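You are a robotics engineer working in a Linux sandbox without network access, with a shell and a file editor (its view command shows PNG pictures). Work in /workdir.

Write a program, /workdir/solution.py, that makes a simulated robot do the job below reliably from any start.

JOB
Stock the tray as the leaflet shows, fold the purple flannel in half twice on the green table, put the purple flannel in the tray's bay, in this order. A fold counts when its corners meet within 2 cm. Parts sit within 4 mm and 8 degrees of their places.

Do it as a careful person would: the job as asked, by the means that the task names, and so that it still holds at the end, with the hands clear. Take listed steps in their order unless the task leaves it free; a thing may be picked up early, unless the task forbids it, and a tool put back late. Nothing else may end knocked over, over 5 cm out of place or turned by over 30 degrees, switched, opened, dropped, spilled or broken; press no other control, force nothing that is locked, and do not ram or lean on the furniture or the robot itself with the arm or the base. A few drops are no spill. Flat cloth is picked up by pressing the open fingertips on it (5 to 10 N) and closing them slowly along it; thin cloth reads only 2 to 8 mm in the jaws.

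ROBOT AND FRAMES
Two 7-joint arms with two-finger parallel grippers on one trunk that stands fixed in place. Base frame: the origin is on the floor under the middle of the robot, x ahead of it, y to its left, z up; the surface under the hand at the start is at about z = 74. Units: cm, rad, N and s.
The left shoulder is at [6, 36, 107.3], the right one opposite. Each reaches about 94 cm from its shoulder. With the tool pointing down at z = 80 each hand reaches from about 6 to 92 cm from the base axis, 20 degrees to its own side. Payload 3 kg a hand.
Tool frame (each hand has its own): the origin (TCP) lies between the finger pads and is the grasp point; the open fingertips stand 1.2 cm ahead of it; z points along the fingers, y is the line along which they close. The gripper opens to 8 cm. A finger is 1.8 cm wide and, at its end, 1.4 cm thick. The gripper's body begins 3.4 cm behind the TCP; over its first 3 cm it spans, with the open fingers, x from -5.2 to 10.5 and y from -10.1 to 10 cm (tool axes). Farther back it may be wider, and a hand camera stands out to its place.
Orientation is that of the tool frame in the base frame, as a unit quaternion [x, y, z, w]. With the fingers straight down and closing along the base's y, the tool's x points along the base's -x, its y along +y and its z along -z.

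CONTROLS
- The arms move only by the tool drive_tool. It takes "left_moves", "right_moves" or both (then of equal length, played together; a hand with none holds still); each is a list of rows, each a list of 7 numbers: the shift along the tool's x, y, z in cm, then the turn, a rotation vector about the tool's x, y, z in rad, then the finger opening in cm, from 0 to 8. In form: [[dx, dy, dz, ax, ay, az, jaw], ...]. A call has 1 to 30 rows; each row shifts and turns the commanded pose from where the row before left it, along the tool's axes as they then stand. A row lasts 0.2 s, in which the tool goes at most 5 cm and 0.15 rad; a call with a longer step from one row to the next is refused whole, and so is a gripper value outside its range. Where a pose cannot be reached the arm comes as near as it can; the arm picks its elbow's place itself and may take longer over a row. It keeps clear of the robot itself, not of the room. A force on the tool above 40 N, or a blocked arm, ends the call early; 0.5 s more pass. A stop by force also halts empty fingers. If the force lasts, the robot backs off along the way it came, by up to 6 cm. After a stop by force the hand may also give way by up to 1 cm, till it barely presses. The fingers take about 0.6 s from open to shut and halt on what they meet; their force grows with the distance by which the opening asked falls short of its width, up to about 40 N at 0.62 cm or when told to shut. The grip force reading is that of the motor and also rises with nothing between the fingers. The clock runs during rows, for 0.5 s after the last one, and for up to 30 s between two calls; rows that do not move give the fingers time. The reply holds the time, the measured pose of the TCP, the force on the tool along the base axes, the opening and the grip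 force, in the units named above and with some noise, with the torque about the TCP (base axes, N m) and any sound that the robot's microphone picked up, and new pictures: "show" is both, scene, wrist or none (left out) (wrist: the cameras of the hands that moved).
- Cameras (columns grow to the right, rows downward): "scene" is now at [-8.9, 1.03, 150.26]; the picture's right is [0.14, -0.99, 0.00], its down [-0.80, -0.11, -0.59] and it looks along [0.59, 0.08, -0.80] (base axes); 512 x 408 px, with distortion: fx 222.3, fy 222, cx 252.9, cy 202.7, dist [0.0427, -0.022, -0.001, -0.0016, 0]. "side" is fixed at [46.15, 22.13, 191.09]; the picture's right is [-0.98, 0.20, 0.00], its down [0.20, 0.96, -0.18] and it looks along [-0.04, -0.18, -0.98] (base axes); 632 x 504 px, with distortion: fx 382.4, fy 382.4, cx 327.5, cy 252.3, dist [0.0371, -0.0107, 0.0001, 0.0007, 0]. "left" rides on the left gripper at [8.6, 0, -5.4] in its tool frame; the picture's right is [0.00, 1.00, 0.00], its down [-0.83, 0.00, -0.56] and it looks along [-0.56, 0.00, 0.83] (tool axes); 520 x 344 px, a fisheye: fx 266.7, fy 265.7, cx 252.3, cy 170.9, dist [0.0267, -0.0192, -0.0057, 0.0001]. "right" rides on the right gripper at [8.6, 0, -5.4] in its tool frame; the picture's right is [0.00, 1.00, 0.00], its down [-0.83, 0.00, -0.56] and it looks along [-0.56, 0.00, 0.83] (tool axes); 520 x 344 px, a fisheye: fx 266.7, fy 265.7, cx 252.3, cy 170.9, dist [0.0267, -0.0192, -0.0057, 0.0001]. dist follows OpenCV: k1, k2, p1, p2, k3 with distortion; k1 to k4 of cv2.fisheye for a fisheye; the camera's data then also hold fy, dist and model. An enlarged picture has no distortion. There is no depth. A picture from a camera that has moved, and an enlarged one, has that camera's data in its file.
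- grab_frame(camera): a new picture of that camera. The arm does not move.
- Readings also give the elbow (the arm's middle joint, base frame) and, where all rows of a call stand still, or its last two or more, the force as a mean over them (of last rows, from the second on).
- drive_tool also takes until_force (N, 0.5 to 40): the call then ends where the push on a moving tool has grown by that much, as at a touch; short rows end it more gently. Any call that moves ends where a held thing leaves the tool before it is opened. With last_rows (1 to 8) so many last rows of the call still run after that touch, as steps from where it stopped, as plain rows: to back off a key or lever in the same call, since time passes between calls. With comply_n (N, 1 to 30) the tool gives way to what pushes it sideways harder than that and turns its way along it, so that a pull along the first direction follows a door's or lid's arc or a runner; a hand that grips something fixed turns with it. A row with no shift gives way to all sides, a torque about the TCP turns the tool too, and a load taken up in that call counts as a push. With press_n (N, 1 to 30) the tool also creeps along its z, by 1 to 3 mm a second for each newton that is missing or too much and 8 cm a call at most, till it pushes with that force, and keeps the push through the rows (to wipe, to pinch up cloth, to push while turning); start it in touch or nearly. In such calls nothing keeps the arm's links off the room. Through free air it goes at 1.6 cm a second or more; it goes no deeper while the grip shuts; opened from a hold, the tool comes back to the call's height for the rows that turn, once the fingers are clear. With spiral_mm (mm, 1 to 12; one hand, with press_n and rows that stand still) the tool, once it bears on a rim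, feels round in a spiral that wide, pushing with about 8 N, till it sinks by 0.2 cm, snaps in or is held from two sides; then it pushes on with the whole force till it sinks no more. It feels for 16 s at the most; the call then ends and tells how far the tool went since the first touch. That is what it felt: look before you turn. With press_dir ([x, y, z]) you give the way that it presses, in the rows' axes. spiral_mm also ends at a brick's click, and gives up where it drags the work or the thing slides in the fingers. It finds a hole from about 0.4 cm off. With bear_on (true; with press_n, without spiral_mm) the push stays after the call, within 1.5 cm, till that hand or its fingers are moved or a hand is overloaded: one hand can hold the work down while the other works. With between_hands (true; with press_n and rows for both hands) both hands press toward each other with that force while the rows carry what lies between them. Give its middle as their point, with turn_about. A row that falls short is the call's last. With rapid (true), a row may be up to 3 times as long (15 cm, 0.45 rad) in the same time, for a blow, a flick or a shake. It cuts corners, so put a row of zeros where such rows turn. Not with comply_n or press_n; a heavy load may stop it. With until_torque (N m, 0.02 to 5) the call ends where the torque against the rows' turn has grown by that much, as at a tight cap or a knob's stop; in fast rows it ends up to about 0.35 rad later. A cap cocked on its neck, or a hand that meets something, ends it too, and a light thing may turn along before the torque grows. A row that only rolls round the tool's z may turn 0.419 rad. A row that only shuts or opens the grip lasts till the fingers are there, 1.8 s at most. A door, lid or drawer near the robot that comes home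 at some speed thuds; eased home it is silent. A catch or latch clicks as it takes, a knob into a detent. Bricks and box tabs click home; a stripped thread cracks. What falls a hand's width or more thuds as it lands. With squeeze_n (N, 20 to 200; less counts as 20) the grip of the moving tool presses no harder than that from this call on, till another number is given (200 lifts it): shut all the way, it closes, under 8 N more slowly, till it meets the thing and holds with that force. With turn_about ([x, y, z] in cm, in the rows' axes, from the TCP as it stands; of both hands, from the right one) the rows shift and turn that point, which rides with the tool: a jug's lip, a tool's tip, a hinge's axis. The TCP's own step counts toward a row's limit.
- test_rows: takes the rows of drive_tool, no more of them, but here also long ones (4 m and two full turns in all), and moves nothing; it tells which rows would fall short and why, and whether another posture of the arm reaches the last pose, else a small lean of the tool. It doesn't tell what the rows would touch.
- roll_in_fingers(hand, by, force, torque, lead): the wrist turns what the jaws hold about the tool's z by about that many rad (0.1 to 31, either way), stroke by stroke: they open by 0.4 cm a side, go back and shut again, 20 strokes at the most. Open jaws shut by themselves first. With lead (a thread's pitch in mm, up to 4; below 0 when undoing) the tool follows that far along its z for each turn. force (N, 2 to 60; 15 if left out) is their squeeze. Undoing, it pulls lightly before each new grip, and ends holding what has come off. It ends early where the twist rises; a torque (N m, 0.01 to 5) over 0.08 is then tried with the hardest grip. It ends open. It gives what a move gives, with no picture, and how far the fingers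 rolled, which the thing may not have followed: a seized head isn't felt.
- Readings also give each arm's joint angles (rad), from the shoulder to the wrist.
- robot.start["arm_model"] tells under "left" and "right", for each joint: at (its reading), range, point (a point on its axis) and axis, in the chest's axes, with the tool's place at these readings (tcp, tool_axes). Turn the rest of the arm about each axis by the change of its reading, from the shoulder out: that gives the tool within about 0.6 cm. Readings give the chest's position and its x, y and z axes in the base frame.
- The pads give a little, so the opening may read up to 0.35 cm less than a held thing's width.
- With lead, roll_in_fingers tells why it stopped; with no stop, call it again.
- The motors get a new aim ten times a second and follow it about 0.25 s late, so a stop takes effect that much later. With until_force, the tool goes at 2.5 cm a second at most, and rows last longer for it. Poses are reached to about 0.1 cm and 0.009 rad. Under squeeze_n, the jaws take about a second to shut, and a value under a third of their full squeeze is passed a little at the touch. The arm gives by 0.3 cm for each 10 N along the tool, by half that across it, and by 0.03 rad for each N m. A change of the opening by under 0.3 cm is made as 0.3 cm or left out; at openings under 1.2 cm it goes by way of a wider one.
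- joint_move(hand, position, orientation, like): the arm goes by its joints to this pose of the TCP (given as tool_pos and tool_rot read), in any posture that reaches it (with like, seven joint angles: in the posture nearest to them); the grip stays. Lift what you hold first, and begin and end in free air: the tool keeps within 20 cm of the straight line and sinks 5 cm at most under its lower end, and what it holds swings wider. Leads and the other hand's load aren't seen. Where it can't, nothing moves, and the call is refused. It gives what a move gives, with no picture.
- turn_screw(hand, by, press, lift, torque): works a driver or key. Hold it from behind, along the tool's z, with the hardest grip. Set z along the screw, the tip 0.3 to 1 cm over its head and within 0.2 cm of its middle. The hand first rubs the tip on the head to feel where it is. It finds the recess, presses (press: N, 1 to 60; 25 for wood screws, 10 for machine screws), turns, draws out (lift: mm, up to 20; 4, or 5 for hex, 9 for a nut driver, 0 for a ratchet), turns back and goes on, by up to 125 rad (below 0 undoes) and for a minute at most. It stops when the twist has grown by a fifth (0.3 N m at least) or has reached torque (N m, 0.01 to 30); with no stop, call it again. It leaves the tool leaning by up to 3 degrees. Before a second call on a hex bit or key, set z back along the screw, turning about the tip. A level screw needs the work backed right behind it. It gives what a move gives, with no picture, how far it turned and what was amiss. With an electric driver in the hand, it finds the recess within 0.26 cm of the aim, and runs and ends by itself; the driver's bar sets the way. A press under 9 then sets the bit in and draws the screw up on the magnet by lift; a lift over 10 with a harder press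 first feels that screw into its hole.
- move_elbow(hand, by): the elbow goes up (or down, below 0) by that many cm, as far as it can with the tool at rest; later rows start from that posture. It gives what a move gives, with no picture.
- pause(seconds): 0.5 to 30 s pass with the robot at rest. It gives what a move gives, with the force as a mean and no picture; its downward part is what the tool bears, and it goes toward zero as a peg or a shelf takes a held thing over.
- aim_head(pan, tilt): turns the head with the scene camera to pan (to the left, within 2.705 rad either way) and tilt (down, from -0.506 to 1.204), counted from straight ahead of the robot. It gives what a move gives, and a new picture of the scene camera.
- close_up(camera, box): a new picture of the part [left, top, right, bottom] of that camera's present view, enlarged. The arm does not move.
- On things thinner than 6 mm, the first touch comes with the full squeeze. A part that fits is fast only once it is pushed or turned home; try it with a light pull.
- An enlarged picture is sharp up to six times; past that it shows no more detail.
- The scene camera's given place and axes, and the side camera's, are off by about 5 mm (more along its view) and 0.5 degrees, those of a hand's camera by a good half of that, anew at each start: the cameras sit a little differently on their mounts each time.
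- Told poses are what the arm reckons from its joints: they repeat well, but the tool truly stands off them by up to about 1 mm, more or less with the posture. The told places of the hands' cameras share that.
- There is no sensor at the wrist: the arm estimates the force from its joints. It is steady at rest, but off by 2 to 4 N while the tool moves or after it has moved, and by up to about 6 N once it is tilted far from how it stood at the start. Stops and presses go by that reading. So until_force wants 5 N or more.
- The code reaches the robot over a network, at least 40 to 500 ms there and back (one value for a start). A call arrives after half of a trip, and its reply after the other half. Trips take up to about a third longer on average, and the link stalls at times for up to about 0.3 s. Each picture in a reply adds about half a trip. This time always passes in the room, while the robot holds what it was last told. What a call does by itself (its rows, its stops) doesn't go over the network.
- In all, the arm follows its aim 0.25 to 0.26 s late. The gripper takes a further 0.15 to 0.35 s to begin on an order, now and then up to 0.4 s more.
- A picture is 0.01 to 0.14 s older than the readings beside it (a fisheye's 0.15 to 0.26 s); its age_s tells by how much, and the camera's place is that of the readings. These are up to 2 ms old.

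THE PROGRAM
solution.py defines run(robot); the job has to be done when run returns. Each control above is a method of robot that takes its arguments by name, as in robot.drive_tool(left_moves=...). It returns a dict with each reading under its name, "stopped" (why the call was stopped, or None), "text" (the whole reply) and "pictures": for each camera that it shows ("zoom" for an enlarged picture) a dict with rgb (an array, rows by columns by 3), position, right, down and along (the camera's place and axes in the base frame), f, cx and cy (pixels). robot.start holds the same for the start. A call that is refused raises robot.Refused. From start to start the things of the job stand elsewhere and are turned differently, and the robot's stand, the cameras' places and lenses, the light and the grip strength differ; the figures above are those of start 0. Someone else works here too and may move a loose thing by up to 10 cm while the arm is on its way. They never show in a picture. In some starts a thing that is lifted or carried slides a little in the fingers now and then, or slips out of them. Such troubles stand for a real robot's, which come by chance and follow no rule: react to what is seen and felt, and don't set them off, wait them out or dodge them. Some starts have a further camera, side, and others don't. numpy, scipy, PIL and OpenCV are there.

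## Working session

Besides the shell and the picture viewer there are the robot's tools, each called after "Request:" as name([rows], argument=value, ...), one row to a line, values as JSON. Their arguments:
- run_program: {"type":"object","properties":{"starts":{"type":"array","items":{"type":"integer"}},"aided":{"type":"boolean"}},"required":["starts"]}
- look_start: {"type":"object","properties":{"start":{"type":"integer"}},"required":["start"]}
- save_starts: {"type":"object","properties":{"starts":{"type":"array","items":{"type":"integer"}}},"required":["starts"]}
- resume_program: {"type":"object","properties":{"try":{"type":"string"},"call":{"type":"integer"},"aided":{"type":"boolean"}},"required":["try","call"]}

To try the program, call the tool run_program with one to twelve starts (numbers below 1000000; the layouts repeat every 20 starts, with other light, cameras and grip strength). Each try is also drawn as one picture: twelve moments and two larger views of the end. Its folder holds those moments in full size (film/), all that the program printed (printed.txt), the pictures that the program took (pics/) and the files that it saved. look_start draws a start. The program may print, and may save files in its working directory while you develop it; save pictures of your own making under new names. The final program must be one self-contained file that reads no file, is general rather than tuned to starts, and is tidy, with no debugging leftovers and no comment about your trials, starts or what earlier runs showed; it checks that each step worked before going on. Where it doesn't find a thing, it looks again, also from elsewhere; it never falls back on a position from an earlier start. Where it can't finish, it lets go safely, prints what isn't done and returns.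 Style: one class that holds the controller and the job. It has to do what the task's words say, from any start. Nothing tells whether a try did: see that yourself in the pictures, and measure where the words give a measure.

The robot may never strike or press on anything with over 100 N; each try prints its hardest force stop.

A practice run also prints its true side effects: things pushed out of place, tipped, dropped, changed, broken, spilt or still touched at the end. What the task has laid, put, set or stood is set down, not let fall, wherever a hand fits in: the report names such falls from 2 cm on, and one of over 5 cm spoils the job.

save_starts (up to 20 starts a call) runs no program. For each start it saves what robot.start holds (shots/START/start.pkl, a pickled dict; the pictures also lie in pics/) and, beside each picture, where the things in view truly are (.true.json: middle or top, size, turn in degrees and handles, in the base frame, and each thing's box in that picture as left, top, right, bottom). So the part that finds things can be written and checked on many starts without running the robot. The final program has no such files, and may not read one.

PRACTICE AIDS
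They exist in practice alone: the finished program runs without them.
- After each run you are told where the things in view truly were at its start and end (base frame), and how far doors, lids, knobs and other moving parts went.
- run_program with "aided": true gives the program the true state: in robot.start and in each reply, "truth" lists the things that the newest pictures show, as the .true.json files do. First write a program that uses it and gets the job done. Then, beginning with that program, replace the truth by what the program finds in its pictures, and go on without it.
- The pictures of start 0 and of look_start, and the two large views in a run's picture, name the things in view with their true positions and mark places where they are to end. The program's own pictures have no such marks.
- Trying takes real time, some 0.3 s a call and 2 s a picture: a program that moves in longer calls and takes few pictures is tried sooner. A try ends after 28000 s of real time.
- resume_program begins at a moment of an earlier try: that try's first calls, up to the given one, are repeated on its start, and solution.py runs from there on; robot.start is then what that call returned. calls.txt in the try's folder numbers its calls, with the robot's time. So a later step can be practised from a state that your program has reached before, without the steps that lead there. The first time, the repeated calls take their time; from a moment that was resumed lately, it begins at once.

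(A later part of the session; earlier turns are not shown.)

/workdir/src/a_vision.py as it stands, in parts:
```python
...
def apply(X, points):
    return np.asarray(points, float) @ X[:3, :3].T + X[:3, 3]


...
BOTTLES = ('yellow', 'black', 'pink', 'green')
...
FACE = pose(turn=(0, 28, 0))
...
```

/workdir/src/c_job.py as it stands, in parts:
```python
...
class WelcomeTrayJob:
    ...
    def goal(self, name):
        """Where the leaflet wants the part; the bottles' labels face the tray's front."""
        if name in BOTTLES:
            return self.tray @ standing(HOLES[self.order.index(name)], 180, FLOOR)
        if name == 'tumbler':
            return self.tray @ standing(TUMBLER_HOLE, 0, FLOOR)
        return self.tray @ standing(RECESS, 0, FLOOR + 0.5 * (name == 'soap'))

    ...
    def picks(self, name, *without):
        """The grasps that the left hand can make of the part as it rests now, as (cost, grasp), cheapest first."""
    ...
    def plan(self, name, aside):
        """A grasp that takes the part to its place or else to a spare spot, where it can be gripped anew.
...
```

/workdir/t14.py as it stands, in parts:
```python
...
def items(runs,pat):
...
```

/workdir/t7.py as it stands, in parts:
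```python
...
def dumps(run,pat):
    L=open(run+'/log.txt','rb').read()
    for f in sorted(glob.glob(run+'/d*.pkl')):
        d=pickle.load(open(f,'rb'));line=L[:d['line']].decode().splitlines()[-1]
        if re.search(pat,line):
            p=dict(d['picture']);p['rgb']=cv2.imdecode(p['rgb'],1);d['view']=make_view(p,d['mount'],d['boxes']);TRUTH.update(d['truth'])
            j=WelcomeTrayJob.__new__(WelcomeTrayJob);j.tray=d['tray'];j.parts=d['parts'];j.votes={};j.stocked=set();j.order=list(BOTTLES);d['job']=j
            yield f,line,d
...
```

```bash
cd /workdir; cat t7.py; cat src/b_plan.py; cat src/a2_cloth.py
```

```text
import sys,glob,pickle,re,os
os.makedirs('/tmp/w',exist_ok=True);S=open('solution.py').read();os.chdir('/tmp/w');exec(S);os.chdir('/workdir')
def log(*a): print(*a)
def dump(*a,**k): pass
def dumps(run,pat):
    L=open(run+'/log.txt','rb').read()
    for f in sorted(glob.glob(run+'/d*.pkl')):
        d=pickle.load(open(f,'rb'));line=L[:d['line']].decode().splitlines()[-1]
        if re.search(pat,line):
            p=dict(d['picture']);p['rgb']=cv2.imdecode(p['rgb'],1);d['view']=make_view(p,d['mount'],d['boxes']);TRUTH.update(d['truth'])
            j=WelcomeTrayJob.__new__(WelcomeTrayJob);j.tray=d['tray'];j.parts=d['parts'];j.votes={};j.stocked=set();j.order=list(BOTTLES);d['job']=j
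            yield f,line,d
if __name__=='__main__':
  for k in (29,31,32):
    n=0
    for f,line,d in dumps(f'runs/021_start{k}','sight (dish|soap) 0.[678]|tray 0.[0-6]'):
        j=d['job'];n+=1
        if n>7:break
        print(f[-8:],line[:60],'->',end='')
        if d['name']=='tray':
            j.sight_tray(d['view'],[(d['tool']['left'],(-3,-2,-1),(3,2,2.4))] if 'soap' not in j.parts else [])
        else:
            if apart(j.parts[d['name']],j.goal(d['name']))[0]<2: j.parts[d['name']]=j.goal(d['name'])
            j.sight(d['name'],d['view'])


# ---------------------------------------------------------------- the robot's reach and grasps

SHOULDERS = {'left': np.array([6, 36, 107.3]), 'right': np.array([6, -36, 107.3])}
MID_ROLL = {'left': -45, 'right': 45}
PARKED = {'left': hand_pose((35, 65, 112), 0), 'right': hand_pose((35, -65, 112), 0)}
WAITING = hand_pose((61, 50, 96), -30)
OVER_PARTS = TABLE + 10
UPRIGHT = 8
TRIES = 9
STROKES = 4
ROUNDS = 100
ROUNDS = 22  #DBG
SOAP_LEAN = 9.5
HOVER = pose((0, 0, -7.5))
EYE = np.array([8.6, 0, -5.4])
NUDGES = ((0, 0), (-0.13, 0), (0.13, 0), (0, 0), (0, 0.13), (0, -0.13), (-0.26, 0), (0.26, 0), (0, 0),
          (-0.15, 0.2), (-0.15, -0.2), (0.15, 0.2), (0.15, -0.2))


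def wrist_roll(hand, X):
    """The hand's yaw, counted from the direction of the arm, within the last joint's range."""
    return wrap(yaw_and_lean(X)[0] - heading(X[:3, 3] - SHOULDERS[hand]), MID_ROLL[hand])


def reach_margin(hand, X):
    """How far the pose, and the way up from it, lie within the arm's reach; below zero if they don't."""
    arm = X[:3, 3] - 20.7 * X[:3, 2] - SHOULDERS[hand]
    wrist = arm - 8.8 * unit(np.cross(X[:3, 2], np.cross(UP, arm)))
    return min(norm((*wrist[:2], max(wrist[2], 0))) - 22, 70.3 - norm(wrist),
               (150 - abs(wrist_roll(hand, X) - MID_ROLL[hand])) / 5)


def corners_of(boxes):
    return np.vstack([apply(X, list(itertools.product(*zip(low, high)))) for X, low, high in boxes])


def route(hand, start, end, height):
    """Poses from start to end: up to the height, round the shoulder with the wrist in its range, and down."""
    shoulder = SHOULDERS[hand][:2]
    ends = [np.array([norm(X[:2, 3] - shoulder), heading(X[:2, 3] - shoulder), max(X[2, 3], height),
                      wrist_roll(hand, X), *yaw_and_lean(X)[1]]) for X in (start, end)]
    count = int(max(apart(start, end)[0] / 4.2, abs(ends[1][1] + ends[1][3] - ends[0][1] - ends[0][3]) / 8)) + 2
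    return [hand_pose(at(shoulder + radius * bearing(azimuth), z), azimuth + roll, lean)
            for radius, azimuth, z, roll, *lean in np.linspace(*ends, count)] + [end]


def grasp_family(point, yaws, width, opening, pitches, final=None):
    """Grasps as poses of the tool in the part's frame. Only those with the final pitch take the part to its place."""
    return [SimpleNamespace(width=width, opening=opening, pitch=pitch, final=pitch == final,
                            pose=hand_pose(point, yaw, pitch * bearing(yaw)) @ pose((0, 0, -0.4 * (abs(pitch) > 60))))
            for yaw in yaws for pitch in pitches]


def hand_at(X, grasp):
    """The hand's pose for a grasp of the part at X. The jaws stay level and right a leaning part as they shut."""
    Y = X @ grasp.pose
    return Y @ pose(turn=(-np.degrees(np.arctan(Y[2, 1] / (Y[2, 2] - 1e-9))), 0, 0))


RAISING_GRASP = hand_pose((-0.4, 0, 5.5), 180, (68, 0))
PITCHES = (0, -22, 22, 35, -68, -78, -90, 90)
GRASPS = {
    **dict.fromkeys(BOTTLES, grasp_family((0, 0, 5.3), range(0, 360, 10), 2.62, 4.2, PITCHES, 0)
                    + [grasp for z in (1.3, 3.3, 5.3)
                       for grasp in grasp_family((0, 0, z), range(0, 360, 10), 2.62, 3.2, (-68, -90, 90, 115, -115, 65))]),
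    'tumbler': grasp_family((0, 0, 6.5), range(0, 360, 15), 5.2, 7.0, PITCHES, 0),
    'dish': ([grasp for x in (-3.57, 3.57) for z, pitch, final in ((2.15, 0, 0), (2.42, -24, -24), (2.3, 22, None))
              for grasp in grasp_family((x, 0, z), (90, -90), 0.25, 2.2, (pitch,), final)]
             + grasp_family((0, 0, 1.8), (0, 180), 4.95, 6.6, PITCHES[:4])),
    'soap': (grasp_family((0, 0, 2.9), (0, 180), 3.52, 5.2, (0,), 0)
             + grasp_family((0, 0, 1.8), (0, 180), 3.52, 5.2, PITCHES[:4])
             + grasp_family((0, 0, 1.8), (90, -90), 5.52, 7.2, PITCHES[:4])
             + grasp_family((0, 0, 1.2), (90, -90), 5.52, 7.2, (-68, -78, 55))),
}

# By the number of layers: how far in from the rim the inner finger lands, the opening, the roll and the TCP's height.
PINCHES = {1: (4.0, 4.5, 0, TABLE + 1.35), 2: (4.0, 4.7, 7, TABLE + 1.55), 4: (5.5, 6.3, 12, TABLE + 2.02)}
SPAN = 25.0
LANE = 83.0


def pinch_pose(tip, inward, yaw, layers):
    """The pose in which the open fingers straddle the flannel's rim; they close along inward, looking about yaw."""
    bite, opening, roll, z = PINCHES[layers]
    return hand_pose(at(tip + (bite - opening / 2) * inward, z), wrap(heading(inward) + 90, yaw, 180), roll * inward)


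def closing_pose(X, inward, layers, part, scoop):
    """The pose part of the way through a pinch. To scoop, the hand rolls and keeps its outer finger on the table."""
    roll = np.clip(18 * part - 3, 0, 11) * scoop * inward
    Y = pose(X[:3, 3] + at(inward * (PINCHES[layers][1] / 2 - 0.2) * part, 0), (roll[1], -roll[0], 0))
    return Y @ pose(-X[:3, 3]) @ X


def within_reach(hand, place, yaw, lean=(0, 0)):
    """The hand's pose there, leaning from or toward the shoulder as far as its reach needs."""
    outward = unit(np.array(place[:2]) - SHOULDERS[hand][:2])
    poses = [hand_pose(place, yaw, lean + extra * outward) for extra in sorted(range(-24, 29, 4), key=abs)]
    return max(poses, key=lambda X: min(reach_margin(hand, X), 1.5))


def side_by_side(poses):
    """Whether both arms get to their poses with ease, without one passing over the other hand or the chest."""
    ways = {hand: X[:2, 3] - SHOULDERS[hand][:2] for hand, X in poses.items()}
    between = poses['left'][:2, 3] - poses['right'][:2, 3]
    return heading(ways['left']) > -61 and all(
        reach_margin(hand, poses[hand]) > 1.8 and (between @ bearing(heading(way) + 90) > 18 or side * between @ way < 0)
        for (hand, way), side in zip(sorted(ways.items()), (1, -1)))


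def table_top(view, points):
    """At which of the points the view shows the table's top, green or in glare."""
    return (share(view, 'table', points) > 0.08) | (sample(view.colour[..., 2], project(view, points)) > 0.1)


def find_table(view):
    """The x of the table's front edge, and the y to which its top goes on to the right and to the left."""
    points = at(grid(np.arange(10, 90, 0.5), span(120, 0.5)), TABLE)
    flannel, ys = share(view, 'flannel', points) > 0.08, points[0, :, 1]
    rows = (flannel | (share(view, 'table', points) > 0.08))[:, abs(ys + 20) < 25].mean(1)
    front = max(range(12, 100), key=lambda row: rows[row:row + 12].sum() - rows[row - 12:row].sum())
    top = flannel | table_top(view, points)
    gaps = ys[gaussian_filter1d(top[front + 4:front + 32].mean(0), 2) < 0.2]
    return points[front, 0, 0], max(gaps[gaps < -20], default=ys[0]), min(gaps[gaps > 50], default=ys[-1])


def flannel_outline(view, z=TABLE + 0.3):
    """The flannel's silhouette on the level z, as points OUTLINE_STEP apart and whether each is a true edge."""
    def largest_patch(xs, ys):
        points = at(grid(xs, ys), z)
        pixels = project(view, points)
        purple = np.uint8(sample(view.colours['flannel'], pixels) * in_picture(view, pixels) > 0.5)
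        purple = cv2.morphologyEx(purple, cv2.MORPH_CLOSE, np.ones((3, 3), np.uint8))
        contours = cv2.findContours(purple, cv2.RETR_EXTERNAL, cv2.CHAIN_APPROX_NONE)[0]
        contour = max(contours, key=cv2.contourArea, default=np.zeros((0, 1, 2), int))[:, 0]
        return points[contour[:, 1], contour[:, 0], :2]

    rough = largest_patch(np.arange(10, 110, 0.5), np.arange(-110, 70, 0.5))
    if len(rough) < 30:
        return None
    edge = largest_patch(*[np.arange(low - 1.5, high + 1.5, 0.08) for low, high in zip(rough.min(0), rough.max(0))])
    edge = gaussian_filter1d(edge, 2, axis=0, mode='wrap')
    area = cv2.contourArea(np.float32(edge), oriented=True)
    edge = edge[::1 if area > 0 else -1]
    points, tangents = trace(edge, int(cv2.arcLength(np.float32(edge), True) / OUTLINE_STEP))
    beside = at(points + 0.4 * tangents[:, ::-1] * (1, -1), z)
    return SimpleNamespace(points=points, tangents=tangents, seen=in_sight(view, beside), area=abs(area),
                           middle=(points.min(0) + points.max(0)) / 2)


def line_through(points):
    """A point of the line that fits the points, its direction along them, and their largest distance from it."""
    middle = points.mean(0)
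    way, across = np.linalg.svd(points - middle, full_matrices=False)[2]
    return middle, way * np.sign(way @ (points[-1] - points[0])), abs((points - middle) @ across).max()


def outline_corners(outline):
    """The outline's corners in its order. A corner of flat, single cloth has a flaw of about 1 or less."""
    points, count = outline.points, len(outline.points)
    before, after = (unit(np.roll(points, way * round(2 / OUTLINE_STEP), axis=0) - points) for way in (1, -1))
    bend = ((before * after).sum(1) + 1) * (after[:, 0] * before[:, 1] > after[:, 1] * before[:, 0])
    corners = []
    for i in np.flatnonzero((bend > 0.35) & (bend == maximum_filter1d(bend, round(4 / OUTLINE_STEP), mode='wrap'))):
        sides = [(i + way * np.arange(round(0.7 / OUTLINE_STEP), round(5 / OUTLINE_STEP))) % count for way in (-1, 1)]
        sides = [side[np.logical_and.accumulate(outline.seen[side])] for side in sides]
        if min(map(len, sides)) * OUTLINE_STEP < 1.2:
            continue
        (a, u, wave_a), (b, v, wave_b) = (line_through(points[side]) for side in sides)
        angle = np.degrees(np.arccos(np.clip(u @ v, -1, 1)))
        if 35 < angle < 140:
            tip = a + u * np.linalg.solve(np.stack([u, -v], 1), b - a)[0]
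            blunt = norm(points - tip, axis=1).min()
            corners.append(SimpleNamespace(
                index=i, tip=tip if blunt < 0.8 else points[i], inward=unit(u + v),
                flaw=abs(angle - 90) / 15 + blunt / 0.5 + (wave_a + wave_b) / 0.5))
    return corners


def outline_flanks(outline):
    """The rim's farthest points in eight directions, which serve as corners where no real one will do."""
    ways = bearing(np.arange(0, 360, 45)).T
    return [SimpleNamespace(tip=outline.points[i], inward=-way, flaw=4.0)
            for way, i in zip(ways, (outline.points @ ways.T).argmax(0)) if outline.seen[i]]


def flannel_edges(outline, corners):
    """Pairs of corners, best first, that a whole and fairly straight edge of the flannel joins."""
    pairs = []
    for a, b in itertools.permutations(corners, 2):
        length, chord = (b.index - a.index) % len(outline.points) * OUTLINE_STEP, norm(a.tip - b.tip)
        if abs(length - SIDE) < 2.5 and chord > 0.85 * SIDE and max(a.flaw, b.flaw) < 3.5:
            pairs.append((a.flaw + b.flaw + abs(length - SIDE) + (length - chord) / 2, a, b))
    return [pair[1:] for pair in sorted(pairs, key=lambda pair: pair[0])]


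def side_offset(outline, start, along, inward, length, reach):
    """How far inward of its expected line a side of the flannel runs; None if it doesn't show within reach."""
    far, off = (outline.points - start) @ along, (outline.points - start) @ inward
    side = outline.seen & (far > 0.6) & (far < length) & (abs(off) < reach)
    side &= (outline.tangents[:, ::-1] * (-1, 1)) @ inward > 0.9
    return np.median(off[side]) if side.sum() * OUTLINE_STEP >= 1.2 else None


def fit_corner(outline, tip, sides, lengths=(9, 9)):
    """Fits a square corner that is expected at tip, its sides along the given directions; None if they don't show."""
    for reach in (2.2, 0.9):
        offsets = [outline and side_offset(outline, tip, along, inward, length, reach)
                   for along, inward, length in zip(sides, sides[::-1], lengths)]
        if None in offsets:
            return None
        tip = tip + offsets[0] * sides[1] + offsets[1] * sides[0]
    return tip


def flannel_box(outline, yaw):
    """The rectangle round the outline whose depth runs nearest to yaw, and how well the outline fills it."""
    along = bearing(wrap(cv2.minAreaRect(np.float32(outline.points))[2], yaw, 90))
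    axes = np.array([along, along[::-1] * (-1, 1)])
    low, high = np.percentile(outline.points @ axes.T, (3, 97), axis=0)
    return SimpleNamespace(middle=(low + high) / 2 @ axes, axes=axes, size=high - low,
                           fill=outline.area / np.prod(high - low))


def layer_rims(view, start, along, outward):
    """How far outward of start the packet's top layer ends, and how far the whole packet, over a strip along its rim."""
    ways = np.arange(0, 9, 0.05)
    pixels = project(view, at(start + grid(np.arange(0, 2.5, 0.1), ways) @ (along, outward), PACKET_TOP))
    level = gaussian_filter1d(sample(view.colour[..., 2], pixels), 2, axis=0)
    fall = np.pad(level[:, :-6] - level[:, 6:], ((0, 0), (3, 3)))
    step = (fall > 0.13) & (fall >= maximum_filter1d(fall, 7, axis=1))
    whole = len(ways) - 1 - (sample(view.colours['flannel'], pixels) > 0.5)[:, ::-1].argmax(1)
    top = np.minimum(np.where(step.any(1), step.argmax(1), len(ways)), whole)
    return np.median(ways[top]), np.median(ways[whole])


def packet_corners(view, yaw):
    """The free corner of the packet's top layer and that of the layer that stands out farthest under it, or None."""
    outline, foot = flannel_outline(view, PACKET_TOP), flannel_outline(view, TABLE + FLOOR + 0.6)
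    if outline is None or foot is None:
        return None
    box = flannel_box(outline, yaw)
    along, across = box.axes
    start = box.middle + (5 - box.size[0] / 2) * along + (box.size[1] / 2 - 6) * across
    top, whole = layer_rims(view, start - 3.5 * along, along, across)
    side = layer_rims(view, start + (top - 0.8) * across, -across, -along)[0] - 0.3
    out, off = box.axes @ (foot.points - start).T
    strip = (abs(off - whole + 0.45) < 0.25) & (out < 0)
    low_side = -np.median(out[strip]) - 0.1 if whole - top > 1.5 and strip.any() else side
    return start + (-side, top) @ box.axes, start + (-low_side, whole) @ box.axes


def flannel_moved(before, after, near):
    """Whether two views disagree on where the flannel lies about that place."""
    points = at(grid(span(8, 0.4), span(8, 0.4)) + near, TABLE + 0.4)
    seen = in_sight(before, points) & in_sight(after, points)
    changed = (share(before, 'flannel', points) > 0.5) != (share(after, 'flannel', points) > 0.5)
    log('    changed %.2f' % ((changed & seen).sum() / seen.sum()))  #DBG
    return (changed & seen).sum() > 0.13 * seen.sum()
```

```bash
cd /workdir; cat > t56.py <<'EOF'
exec(open('t7.py').read().split("if __name__")[0])
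for k in (166,168,169,172,173):
    ds=list(dumps(f'runs/044_start{k}','sight dish'))
    f,line,d=ds[min(8,len(ds)-1)]
    j=d['job']
    lb=d['boxes'][-1]; j.leaflet=lb[0]@inv(FACE)
    T=d['tool']
    j.tool=lambda h:T[h]
    j.spare_spots=[]
    print(k,{n:apply(inv(j.tray),X[:3,3]).round(0).tolist() for n,X in j.parts.items()})
    p=j.plan('dish',None); print(' as is', p and (p.cost,p.spot is None))
    print('  finals',[(round(c,1),g.pitch) for c,g in j.picks('dish') if g.final])
    for n in list(BOTTLES)+['tumbler']: j.parts[n]=j.goal(n)
    p=j.plan('dish',None); print(' stocked', p and (p.cost,p.spot is None))
EOF
python3 t56.py
```

```text
166 {'black': [-15.0, 26.0, 0.0], 'pink': [-17.0, 18.0, 0.0], 'tumbler': [-21.0, -5.0, 0.0], 'yellow': [-18.0, 6.0, 0.0], 'green': [8.0, 15.0, 1.0], 'dish': [-0.0, -7.0, 1.0]}
 as is (np.float64(1.0118174299093496), False)
  finals [(np.float64(0.5), 0), (np.float64(0.5), 0), (np.float64(1.1), 0), (np.float64(1.1), 0), (np.float64(1.1), -24), (np.float64(1.1), -24), (np.float64(1.5), -24), (np.float64(1.6), -24)]
 stocked (np.float64(6.023517247608583), True)
168 {'tumbler': [-19.0, -6.0, 0.0], 'black': [-14.0, 19.0, 0.0], 'soap': [-9.0, -42.0, 0.0], 'pink': [-19.0, 9.0, 0.0], 'green': [-14.0, 6.0, 0.0], 'yellow': [-8.0, 15.0, 1.0], 'dish': [-0.0, -7.0, 1.0]}
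 as is (np.float64(0.8381686097253028), False)
  finals [(np.float64(0.4), 0), (np.float64(0.4), 0), (np.float64(1.1), -24), (np.float64(1.2), 0), (np.float64(1.2), -24), (np.float64(1.4), 0), (np.float64(1.6), -24), (np.float64(2.0), -24)]
 stocked (np.float64(6.096949426926674), True)
169 {'black': [-20.0, -10.0, 0.0], 'pink': [-16.0, -2.0, 0.0], 'tumbler': [-20.0, 9.0, 0.0], 'green': [-10.0, 26.0, 0.0], 'yellow': [-23.0, 17.0, 0.0], 'soap': [-17.0, -31.0, 0.0], 'dish': [-0.0, -7.0, 1.0]}
 as is (np.float64(0.9092506738696788), False)
  finals [(np.float64(0.4), 0), (np.float64(0.4), 0), (np.float64(1.2), -24), (np.float64(1.3), -24), (np.float64(1.3), 0), (np.float64(1.8), 0), (np.float64(1.8), -24), (np.float64(2.5), -24)]
 stocked (np.float64(6.139503459145413), True)
172 {'black': [-3.0, 15.0, 1.0], 'pink': [-19.0, -7.0, 0.0], 'tumbler': [-17.0, 3.0, 0.0], 'green': [-19.0, 22.0, 0.0], 'soap': [-11.0, -31.0, 0.0], 'yellow': [-9.0, 22.0, 1.0], 'dish': [0.0, -7.0, 1.0]}
 as is (np.float64(0.8327961432092092), False)
  finals [(np.float64(0.4), 0), (np.float64(0.4), 0), (np.float64(1.1), -24), (np.float64(1.2), 0), (np.float64(1.2), -24), (np.float64(1.4), 0), (np.float64(1.6), -24), (np.float64(2.0), -24)]
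 stocked (np.float64(6.0933230244156436), True)
173 {'tumbler': [-18.0, -9.0, 0.0], 'yellow': [-25.0, -9.0, 0.0], 'green': [-16.0, -2.0, 0.0], 'soap': [-10.0, -30.0, 0.0], 'pink': [-21.0, 15.0, 0.0], 'black': [-17.0, 7.0, 0.0], 'dish': [-0.0, -7.0, 1.0]}
 as is (np.float64(0.8520747952811597), False)
  finals [(np.float64(0.4), 0), (np.float64(0.5), 0), (np.float64(1.0), -24), (np.float64(1.2), -24), (np.float64(1.2), 0), (np.float64(1.4), 0), (np.float64(1.6), -24), (np.float64(2.0), -24)]
 stocked (np.float64(6.090887682579893), True)
```

```bash
cd /workdir; for r in runs/043_*; do echo == $r; grep -E "@|STROKE|pinch 4|est |STOP" $r/log.txt | cut -c1-150; done 2>&1 | head -150; for r in runs/042_*; do echo == $r; grep -E "@shut|@down|pinch 4" $r/log.txt | cut -c1-150; done; grep "pinch 4" runs/044_*/log.txt
```

```text
== runs/043_start154
    pinch 4 1.24 4.3 z2.05
  @shut   G1.40 [5.9,-44.4,0.3] [[0.0,0.0,0.6],[-0.0,-0.7,1.7],[-0.1,0.7,3.0]]
  @down   G3.41 [6.5,-16.5,0.9] [[0.1,2.1,0.6],[0.2,1.7,1.6],[0.3,3.4,2.9]]
  @mid    G3.41 [6.5,-16.5,0.9] [[0.1,2.1,0.6],[0.2,1.7,1.6],[0.3,3.4,2.9]]
    est (array([  7.03, -13.61]), array([-0.67, -2.98]))
  STROKE [-0.6, -4.1]
  @mid    G2.32 [6.5,-16.6,0.9] [[0.1,1.8,0.5],[-0.2,-0.5,1.2],[-0.4,0.4,3.0]]
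    est (array([  6.38, -16.77]), array([-0.03, -0.6 ]))
== runs/043_start155
  STOP stopped in row 10 (left hand): the held thing left the tool; the commanded pose is now the measured one
  STOP stopped in row 21 (left hand): the held thing left the tool; the commanded pose is now the measured one
    pinch 4 1.25 4.5 z2.09
  @shut   G1.43 [5.4,-44.1,0.3] [[0.1,-0.3,0.5],[-0.4,-1.2,1.5],[-0.7,0.2,1.8]]
  @down   G1.65 [5.8,-14.9,0.9] [[-0.7,0.0,0.6],[-0.4,-0.9,1.5],[0.0,0.7,1.8]]
  @mid    G1.63 [5.8,-14.9,0.9] [[-0.7,0.0,0.6],[-0.3,-0.9,1.5],[0.0,0.7,1.8]]
    est (array([  5.76, -14.47]), array([ 0.34, -1.71]))
  STROKE [0.2, -2.6]
  @mid    G2.32 [5.8,-14.9,0.9] [[-0.4,-0.5,0.3],[-0.3,-2.3,1.1],[0.1,-1.4,1.3]]
    est (array([  5.86, -16.59]), array([-0.08, -0.9 ]))
== runs/043_start156
  STOP stopped in row 3 (left hand): the force on the tool passed its limit at 40 N (the readings are from after the 
    pinch 4 3.72 1.1 z2.15
  @shut   G1.21 [6.1,-41.9,0.3] [[0.3,-0.7,0.4],[0.1,-0.1,1.9],[0.5,-1.1,1.4]]
  @down   G1.41 [6.6,-13.9,0.9] [[0.5,-0.1,0.5],[0.6,0.6,1.8],[0.8,-0.8,1.3]]
  @mid    G1.32 [6.6,-13.9,0.9] [[0.5,-0.1,0.5],[0.6,0.5,1.8],[0.8,-0.8,1.3]]
    est (array([  7.13, -13.64]), array([ 0.09, -1.35]))
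  STROKE [0.1, -2.2]
  @mid    G1.93 [6.6,-13.9,0.9] [[0.4,-0.9,0.4],[0.4,-1.5,1.7],[0.7,-1.8,1.1]]
    est (array([  7.03, -15.74]), array([ 0.01, -0.2 ]))
== runs/043_start157
    pinch 4 1.25 6.2 z2.26
  @shut   G1.26 [6.4,-43.4,0.3] [[-1.2,-0.4,0.5],[-0.4,-1.2,1.9],[-0.1,-0.5,2.2]]
  @down   G4.82 [7.3,-9.8,0.9] [[-0.9,-2.5,0.0],[-0.4,-4.8,0.9],[0.2,-3.7,1.2]]
  @mid    G4.72 [7.3,-9.8,0.9] [[-0.9,-2.5,0.0],[-0.4,-4.7,0.8],[0.2,-3.7,1.2]]
    est (array([  7.35, -13.55]), array([ 0.09, -0.9 ]))
  STROKE [0.2, -1.7]
  @mid    G5.51 [7.3,-9.8,0.9] [[-0.9,-3.0,0.0],[-0.4,-5.5,0.8],[0.4,-5.2,1.3]]
    est (array([  7.39, -15.02]), array([ 0.01, -0.15]))
== runs/043_start158
  STOP stopped in row 6 (left hand): the held thing left the tool; the commanded pose is now the measured one
  STOP stopped in row 6 (left hand): the held thing left the tool; the commanded pose is now the measured one
== runs/043_start159
    pinch 4 1.18 5.2 z2.18
  @shut   G1.40 [6.2,-44.4,0.3] [[0.1,-0.1,0.5],[-0.2,-0.7,1.6],[-0.3,0.7,2.9]]
  @down   G2.70 [6.3,-16.1,1.3] [[0.4,1.8,0.1],[0.0,0.9,1.2],[0.0,2.7,2.5]]
  @mid    G2.70 [6.3,-16.1,1.3] [[0.4,1.8,0.1],[0.1,0.9,1.2],[0.0,2.7,2.5]]
    est (array([  6.5 , -13.83]), array([-0.21, -2.34]))
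  STROKE [-0.3, -3.3]
  @mid    G1.49 [6.3,-16.2,1.1] [[0.4,0.7,0.2],[-0.1,-0.7,1.4],[-0.3,0.0,2.7]]
    est (array([  6.19, -16.62]), array([-0.06, -0.6 ]))
== runs/043_start160
    pinch 4 1.28 3.9 z2.17
  @shut   G1.06 [5.9,-44.3,0.3] [[0.8,0.7,0.1],[0.6,-0.2,1.4],[0.1,0.2,2.6]]
  @down   G1.93 [6.9,-13.6,1.5] [[0.3,-1.5,-0.2],[0.6,-0.0,0.8],[-0.4,0.3,2.1]]
  @mid    G1.80 [6.9,-13.6,1.5] [[0.3,-1.5,-0.2],[0.7,-0.0,0.8],[-0.3,0.2,2.0]]
    est (array([  6.83, -13.61]), array([ 0.26, -1.79]))
  STROKE [0.3, -2.7]
  @mid    G1.21 [7.2,-14.6,1.5] [[0.1,-0.6,-0.4],[0.5,-1.1,0.7],[-0.4,-1.0,2.2]]
    est (array([  7.04, -16.01]), array([ 0. , -0.1]))
== runs/043_start161
  STOP stopped in row 4 (left hand): the force on the tool passed its limit at 40 N (the readings are from after the 
    pinch 4 3.01 2.4 z2.07
  @shut   G1.70 [7.8,-41.2,0.3] [[0.2,-0.5,0.5],[-0.1,-1.3,1.3],[-1.5,-0.5,2.7]]
  @down   G2.66 [7.2,-15.6,0.9] [[0.3,1.6,0.5],[0.2,1.1,1.4],[-0.9,2.5,2.7]]
  @mid    G2.66 [7.2,-15.7,0.9] [[0.3,1.7,0.5],[0.2,1.2,1.4],[-0.9,2.5,2.7]]
    est (array([  6.44, -13.05]), array([ 0.62, -2.5 ]))
  STROKE [0.6, -3.5]
  @mid    G1.60 [7.2,-15.7,0.9] [[0.5,0.5,0.1],[0.4,-1.1,1.1],[-0.5,-0.5,2.9]]
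    est (array([  6.93, -16.43]), array([ 0.03, -0.5 ]))
  STROKE [-0.0, 0.9]
  @mid    G1.70 [7.2,-15.7,0.9] [[0.5,0.6,0.1],[0.4,-1.1,1.1],[-0.7,-0.1,2.8]]
    est (array([  6.71, -15.81]), array([ 0.07, -1.2 ]))
== runs/043_start162
    pinch 4 1.23 3.7 z2.15
  @shut   G0.57 [6.7,-43.7,0.3] [[-0.4,-0.4,0.4],[-0.0,-0.5,0.9],[-0.2,-0.1,1.6]]
  @down   G2.12 [7.7,-15.4,1.1] [[-0.3,1.9,0.3],[0.0,1.8,0.9],[-0.3,2.1,1.5]]
  @mid    G2.12 [7.7,-15.4,1.1] [[-0.3,1.8,0.3],[0.0,1.8,0.9],[-0.3,2.1,1.5]]
    est (array([  7.53, -13.46]), array([ 0.05, -2.01]))
  STROKE [0.1, -3.0]
  @mid    G1.60 [7.7,-15.5,1.0] [[-0.1,0.9,0.5],[-0.1,-0.7,0.6],[-0.2,-0.3,1.3]]
    est (array([  7.47, -16.28]), array([ 0.01, -0.2 ]))
== runs/043_start163
    pinch 4 1.35 3.9 z2.09
  @shut   G1.50 [5.1,-43.6,0.3] [[1.0,-0.3,0.2],[1.1,-1.0,0.9],[1.2,0.5,1.9]]
  @down   G4.17 [5.4,-15.2,1.6] [[1.5,2.4,-0.7],[1.6,1.7,0.3],[2.1,3.6,1.1]]
  @mid    G4.17 [5.4,-15.2,1.6] [[1.5,2.3,-0.7],[1.6,1.6,0.3],[2.1,3.6,1.0]]
    est (array([  7.19, -11.88]), array([ 0.46, -1.7 ]))
  STROKE [0.5, -2.6]
  @mid    G2.62 [5.4,-15.3,1.4] [[1.6,1.6,-0.5],[1.5,0.3,0.4],[2.0,1.7,1.5]]
    est (array([  7.24, -13.86]), array([ 0.1, -1.3]))
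== runs/043_start164
    pinch 4 1.56 3.5 z2.12
  @shut   G1.79 [6.1,-43.3,0.3] [[0.8,0.1,0.3],[-0.0,-1.5,0.2],[-0.1,0.0,1.9]]
  @down   G3.42 [6.6,-12.3,0.9] [[0.9,0.4,0.3],[-0.0,-2.9,0.0],[0.4,-0.9,1.8]]
  @mid    G3.32 [6.6,-12.3,0.9] [[0.9,0.4,0.3],[-0.0,-2.8,0.0],[0.4,-0.8,1.8]]
    est (array([  6.87, -13.02]), array([ 0.01, -1.86]))
  STROKE [0.0, -2.8]
  @mid    G4.80 [6.6,-12.4,0.9] [[0.8,-1.3,0.0],[-0.1,-4.8,0.0],[0.2,-3.4,1.4]]
    est (array([  6.54, -15.67]), array([ 0.11, -0.89]))
== runs/043_start165
    pinch 4 1.22 6.4 z2.15
  @shut   G0.72 [7.1,-44.2,0.6] [[-0.5,-0.5,0.4],[-0.4,-0.6,1.7],[-0.5,-0.1,2.0]]
  @down   G2.43 [6.9,-15.7,1.4] [[-0.2,1.5,0.2],[0.0,1.5,1.5],[0.4,2.4,1.6]]
  @mid    G2.33 [6.9,-15.7,1.4] [[-0.2,1.5,0.2],[0.0,1.5,1.5],[0.4,2.3,1.6]]
    est (array([  7.3 , -13.44]), array([-0.23, -2.38]))
  STROKE [-0.1, -3.4]
  @mid    G1.40 [7.0,-15.8,1.2] [[-0.3,0.5,0.4],[-0.4,-0.9,1.5],[0.1,-0.5,2.0]]
    est (array([  7.04, -16.86]), array([ 0.01, -0.15]))
  STROKE [-0.1, 1.1]
  @mid    G1.40 [7.0,-15.8,1.2] [[-0.3,0.5,0.4],[-0.4,-0.9,1.5],[-0.2,0.0,1.8]]
    est (array([  6.81, -15.9 ]), array([ 0.06, -1.1 ]))
== runs/042_start142
    pinch 4 1.26 4.6 z2.11
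  @shut   G1.30 [6.4,-43.4,0.3] [[-0.6,-0.6,0.1],[0.6,-0.5,0.6],[0.5,0.1,1.7]]
  @down   G2.67 [7.0,-15.9,1.2] [[-0.5,1.4,0.2],[0.7,1.8,0.6],[0.6,2.6,1.3]]
== runs/042_start143
== runs/042_start144
    pinch 4 1.0 5.0 z2.14
  @shut   G2.12 [5.8,-44.4,0.5] [[-1.0,-0.5,0.3],[0.0,0.1,0.6],[0.5,1.0,1.5]]
  @down   G2.97 [6.2,-16.2,1.4] [[-1.1,0.2,0.2],[0.0,1.3,0.2],[0.9,2.4,1.0]]
== runs/042_start145
    pinch 4 1.1 8.7 z2.19
  @shut   G1.66 [9.0,-41.6,0.3] [[-0.4,-0.9,0.2],[-0.4,-1.1,1.6],[-1.4,-0.9,2.6]]
  @down   G2.15 [7.8,-14.5,1.1] [[-0.2,0.8,0.5],[0.0,1.9,1.6],[-1.0,1.9,2.4]]
== runs/042_start146
    pinch 4 1.25 5.4 z2.09
  @shut   G1.39 [8.0,-42.8,0.3] [[0.2,-0.6,0.5],[-0.2,-1.0,1.4],[-1.1,-0.1,2.3]]
  @down   G2.65 [7.1,-15.7,1.3] [[0.5,1.9,-0.2],[0.3,1.5,0.9],[-0.5,2.6,1.9]]
== runs/042_start147
    pinch 4 1.48 5.5 z2.12
  @shut   G1.92 [5.4,-44.7,0.3] [[-0.9,0.0,0.9],[0.4,0.3,1.8],[0.6,1.2,2.6]]
  @down   G2.19 [6.2,-15.0,0.9] [[-1.0,-0.1,0.9],[0.2,0.1,1.8],[0.6,1.4,2.6]]
== runs/042_start148
== runs/042_start149
    pinch 4 1.18 7.6 z2.14
  @shut   G1.58 [5.4,-45.1,0.3] [[-0.7,0.5,0.7],[0.8,0.5,1.5],[0.6,1.4,2.6]]
  @down   G3.49 [6.6,-16.5,0.9] [[-1.1,1.9,0.7],[0.5,2.2,1.4],[0.8,3.4,2.5]]
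== runs/042_start150
== runs/042_start151
    pinch 4 1.13 5.1 z2.04
  @shut   G1.60 [5.4,-45.1,0.3] [[0.5,-0.0,0.5],[0.6,-0.2,1.0],[0.7,1.4,2.1]]
  @down   G3.76 [5.6,-16.7,1.8] [[0.8,2.1,-0.4],[1.1,1.9,0.0],[1.1,3.6,1.2]]
== runs/042_start152
    pinch 4 1.15 3.1 z2.03
  @shut   G1.79 [6.1,-44.3,0.3] [[0.2,-0.5,0.5],[0.7,-0.0,1.6],[1.0,1.1,1.8]]
  @down   G2.51 [7.0,-15.6,0.9] [[-0.2,0.9,0.5],[0.0,1.0,1.5],[0.2,2.5,1.7]]
== runs/042_start153
runs/044_start167/log.txt:    pinch 4 1.27 5.9 z2.16
runs/044_start170/log.txt:    pinch 4 1.07 4.8 z2.23
runs/044_start174/log.txt:    pinch 4 1.39 4.8 z2.12
runs/044_start176/log.txt:    pinch 4 1.29 6.5 z2.11
```

```bash
cd /workdir; ls -lt m_*.py; grep -n "PINCHES\|bite" m_*.py | cut -c1-220; cat m_cre.py | head -70; ls -d runs/03[6-9]* runs/04[01]*
```

```text
-rw-r--r-- 1 agent agent 3304 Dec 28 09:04 m_path.py
-rw-r--r-- 1 agent agent 2376 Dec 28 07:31 m_sq.py
-rw-r--r-- 1 agent agent 8469 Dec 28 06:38 m_var.py
-rw-r--r-- 1 agent agent 3986 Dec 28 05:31 m_wal.py
-rw-r--r-- 1 agent agent 4032 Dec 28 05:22 m_str.py
-rw-r--r-- 1 agent agent 3486 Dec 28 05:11 m_cre.py
-rw-r--r-- 1 agent agent 3462 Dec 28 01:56 m_car.py
-rw-r--r-- 1 agent agent 1204 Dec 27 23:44 m_top.py
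-rw-r--r-- 1 agent agent 1055 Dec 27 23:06 m_lay.py
-rw-r--r-- 1 agent agent 4655 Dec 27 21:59 m_exp.py
-rw-r--r-- 1 agent agent 2295 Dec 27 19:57 m_cloth.py
m_car.py:13:    def carry_packet(self, mode, bay, bite=5.5, roll=12, lean=8, still=0.7, zend=3.0, rise=1.2):
m_car.py:16:        log('CARRY', mode, bay, box.size, 'fill %.2f' % box.fill, bite, roll, lean, still, zend); self.truth('before')
m_car.py:17:        PINCHES[4] = (bite, bite + 0.8, roll, TABLE + 1.37 + np.sin(np.radians(roll)) * (bite + 0.8) / 2)
m_car.py:33:        self.release({'left': goal[:2, :2] @ way}, bite + 1, still=still, rise=rise + 0.6 * bay); self.truth('after')
m_car.py:40:            for bay in (False, False, True): self.carry_packet('diag', bay, bite=6.8, zend=3.2)
m_cre.py:13:    def crease_carry(self, crease, bay, path, bite=5.5, roll=12, off=0, hand='left'):
m_cre.py:15:        log('CARRY', crease, bay, box.size, 'fill %.2f' % box.fill, bite, roll, off, path); self.truth('before', hand)
m_cre.py:16:        PINCHES[4] = (bite, bite + 0.8, roll, TABLE + 1.37 + np.sin(np.radians(roll)) * (bite + 0.8) / 2)
m_cre.py:33:        self.release({hand: goal[:2, :2] @ way}, bite + 1, still=0.7, rise=1.2); self.truth('after', hand)
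m_str.py:23:    def carry_packet(self, mode, bite=5.5, roll=12, lean=8, still=0.7, zend=3.2, rise=1.2, off=3.5):
m_str.py:25:        log('CARRY', mode, box.size, 'fill %.2f' % box.fill, bite, roll, lean, still, zend, off)
m_str.py:26:        PINCHES[4] = (bite, bite + 0.8, roll, TABLE + 1.37 + np.sin(np.radians(roll)) * (bite + 0.8) / 2)
m_str.py:41:        self.release({'left': goal[:2, :2] @ way}, bite + 1, still=still, rise=rise); self.truth('after', 'left')
m_top.py:7:            PINCHES[1] = (4.0, 4.5, roll, TABLE + 1.35 + up)
m_wal.py:25:    def crease_carry(self, path, bite=5.5, roll=12, hand='left'):
m_wal.py:27:        log('CARRY', bite, roll, path)
m_wal.py:28:        PINCHES[4] = (bite, bite + 0.8, roll, TABLE + 1.37 + np.sin(np.radians(roll)) * (bite + 0.8) / 2)
m_wal.py:39:        self.release({hand: -self.tray[:2, 1]}, bite + 1, still=0.3, rise=1.2); self.truth('after', hand)

    def truth(self, tag, hand):
        X = self.tool(hand)
        view = self.look(hand); dump(self, view, 'hand', None, tag=tag)
        if tag not in ('before', 'after'):
            view = self.look_closer('scene', self.view_of('scene', self.scene.picture), at(TRUTH['purple flannel']['centre'], TABLE + 4) + grid((-12, 12), (-12, 12), (-4, 4)).reshape(-1, 3))
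            dump(self, view, 'side', None, tag=tag)
        C = np.array(TRUTH['purple flannel']['own_corners'])
        if self.o is None: self.o = np.argsort(C[:, 2])
        C = C[self.o]; R = standing((0, 0), self.fold_yaw)[:3, :3]
        log('  %-6s G%.2f' % (tag, norm(C[:, None, :2] - C[None, :, :2], axis=-1).max()), C[0] - (0, 0, TABLE), *((C[1:] - C[0]) @ R).round(1), 'gap', self.gap(hand), 'z%.2f' % (X[2, 3] - TABLE), self.reading[hand + '_ft_force'][2])

    def crease_carry(self, crease, bay, path, bite=5.5, roll=12, off=0, hand='left'):
        outline = self.see_flannel(hand); box = flannel_box(outline, self.fold_yaw); along, across = box.axes; self.fold_yaw = heading(along)
        log('CARRY', crease, bay, box.size, 'fill %.2f' % box.fill, bite, roll, off, path); self.truth('before', hand)
        PINCHES[4] = (bite, bite + 0.8, roll, TABLE + 1.37 + np.sin(np.radians(roll)) * (bite + 0.8) / 2)
        way = np.array([0, 1.0]) if crease == 2 else np.array([-1.0, 0]); side = np.array([-1.0, 0]) if crease == 2 else np.array([0, 1.0])
        inward = way @ box.axes; tip = box.middle + (-way * box.size / 2 + off * side) @ box.axes
        yaw = wrap(heading(inward) + 90, -50, 180)
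        view, outline = self.hover_over(hand, tip, inward, yaw, 4)
        if not self.pinch({hand: SimpleNamespace(tip=tip, inward=inward, view=view, yaw=yaw)}, 4): return
        self.truth('shut', hand)
        start, packet = self.tool(hand), standing(box.middle, heading(along))
        goal = self.tray @ standing(BAY, 0, FLOOR) if bay else standing(self.home, 0)
        held, yaw = apply(inv(packet), start[:3, 3])[:2], yaw_and_lean(inv(packet) @ start)[0]
        def over(frame, ahead, z, lean):
            return within_reach(hand, apply(frame, at(held + ahead * way, z)), heading(frame[:, 0]) + yaw, lean * frame[:2, :2] @ way)
        self.move(hand, [raised(start, 2), over(packet, 2, 8, 6), over(packet, 8, 15, 0), over(packet, 10, 21, 0)], step=2, rest=2); self.truth('hang', hand)
        self.fold_yaw = heading(goal[:, 0])
        self.move(hand, [over(goal, path[0][0], 21, path[0][2])], step=2, rest=4)
        self.move(hand, [over(goal, *stage) for stage in path[:-2]], step=1.5, rest=2); self.truth('drag', hand)
        self.move(hand, [over(goal, *stage) for stage in path[-2:]], step=1.5, rest=2); self.truth('down', hand)
        self.release({hand: goal[:2, :2] @ way}, bite + 1, still=0.7, rise=1.2); self.truth('after', hand)
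        self.flannel = goal[:2, 3]

    def do(self):
        restore(self); self.folds = 2; self.o = None; self.scene = self.look('scene')
        self.look('right'); self.flannel = np.array(TRUTH['purple flannel']['centre'][:2]); self.park('right'); self.home = np.array([46, self.tray_side() - 13])
        path = [(13, 17.5, 0), (10, 15, 0), (4, 11.5, 0), (0.5, 7.5, 0), (0, 5.5, 0), (0.3, 4, 0)]
        self.crease_carry(2, True, path)
        self.crease_carry(1, False, path)
        self.crease_carry(1, True, path)
        self.crease_carry(2, False, path)
        self.see_flannel('left')


def run(robot):
    WelcomeTrayJob(robot).do()
runs/036_start77
runs/037_start77
runs/038_start77
runs/039_start77
runs/040_start121
runs/040_start122
runs/040_start123
runs/040_start124
runs/040_start126
runs/040_start128
runs/040_start131
runs/040_start134
runs/040_start135
runs/040_start97
runs/040_start98
runs/040_start99
runs/041_start125
runs/041_start127
runs/041_start129
runs/041_start130
runs/041_start132
runs/041_start133
runs/041_start136
runs/041_start137
runs/041_start138
runs/041_start139
runs/041_start140
runs/041_start141
```

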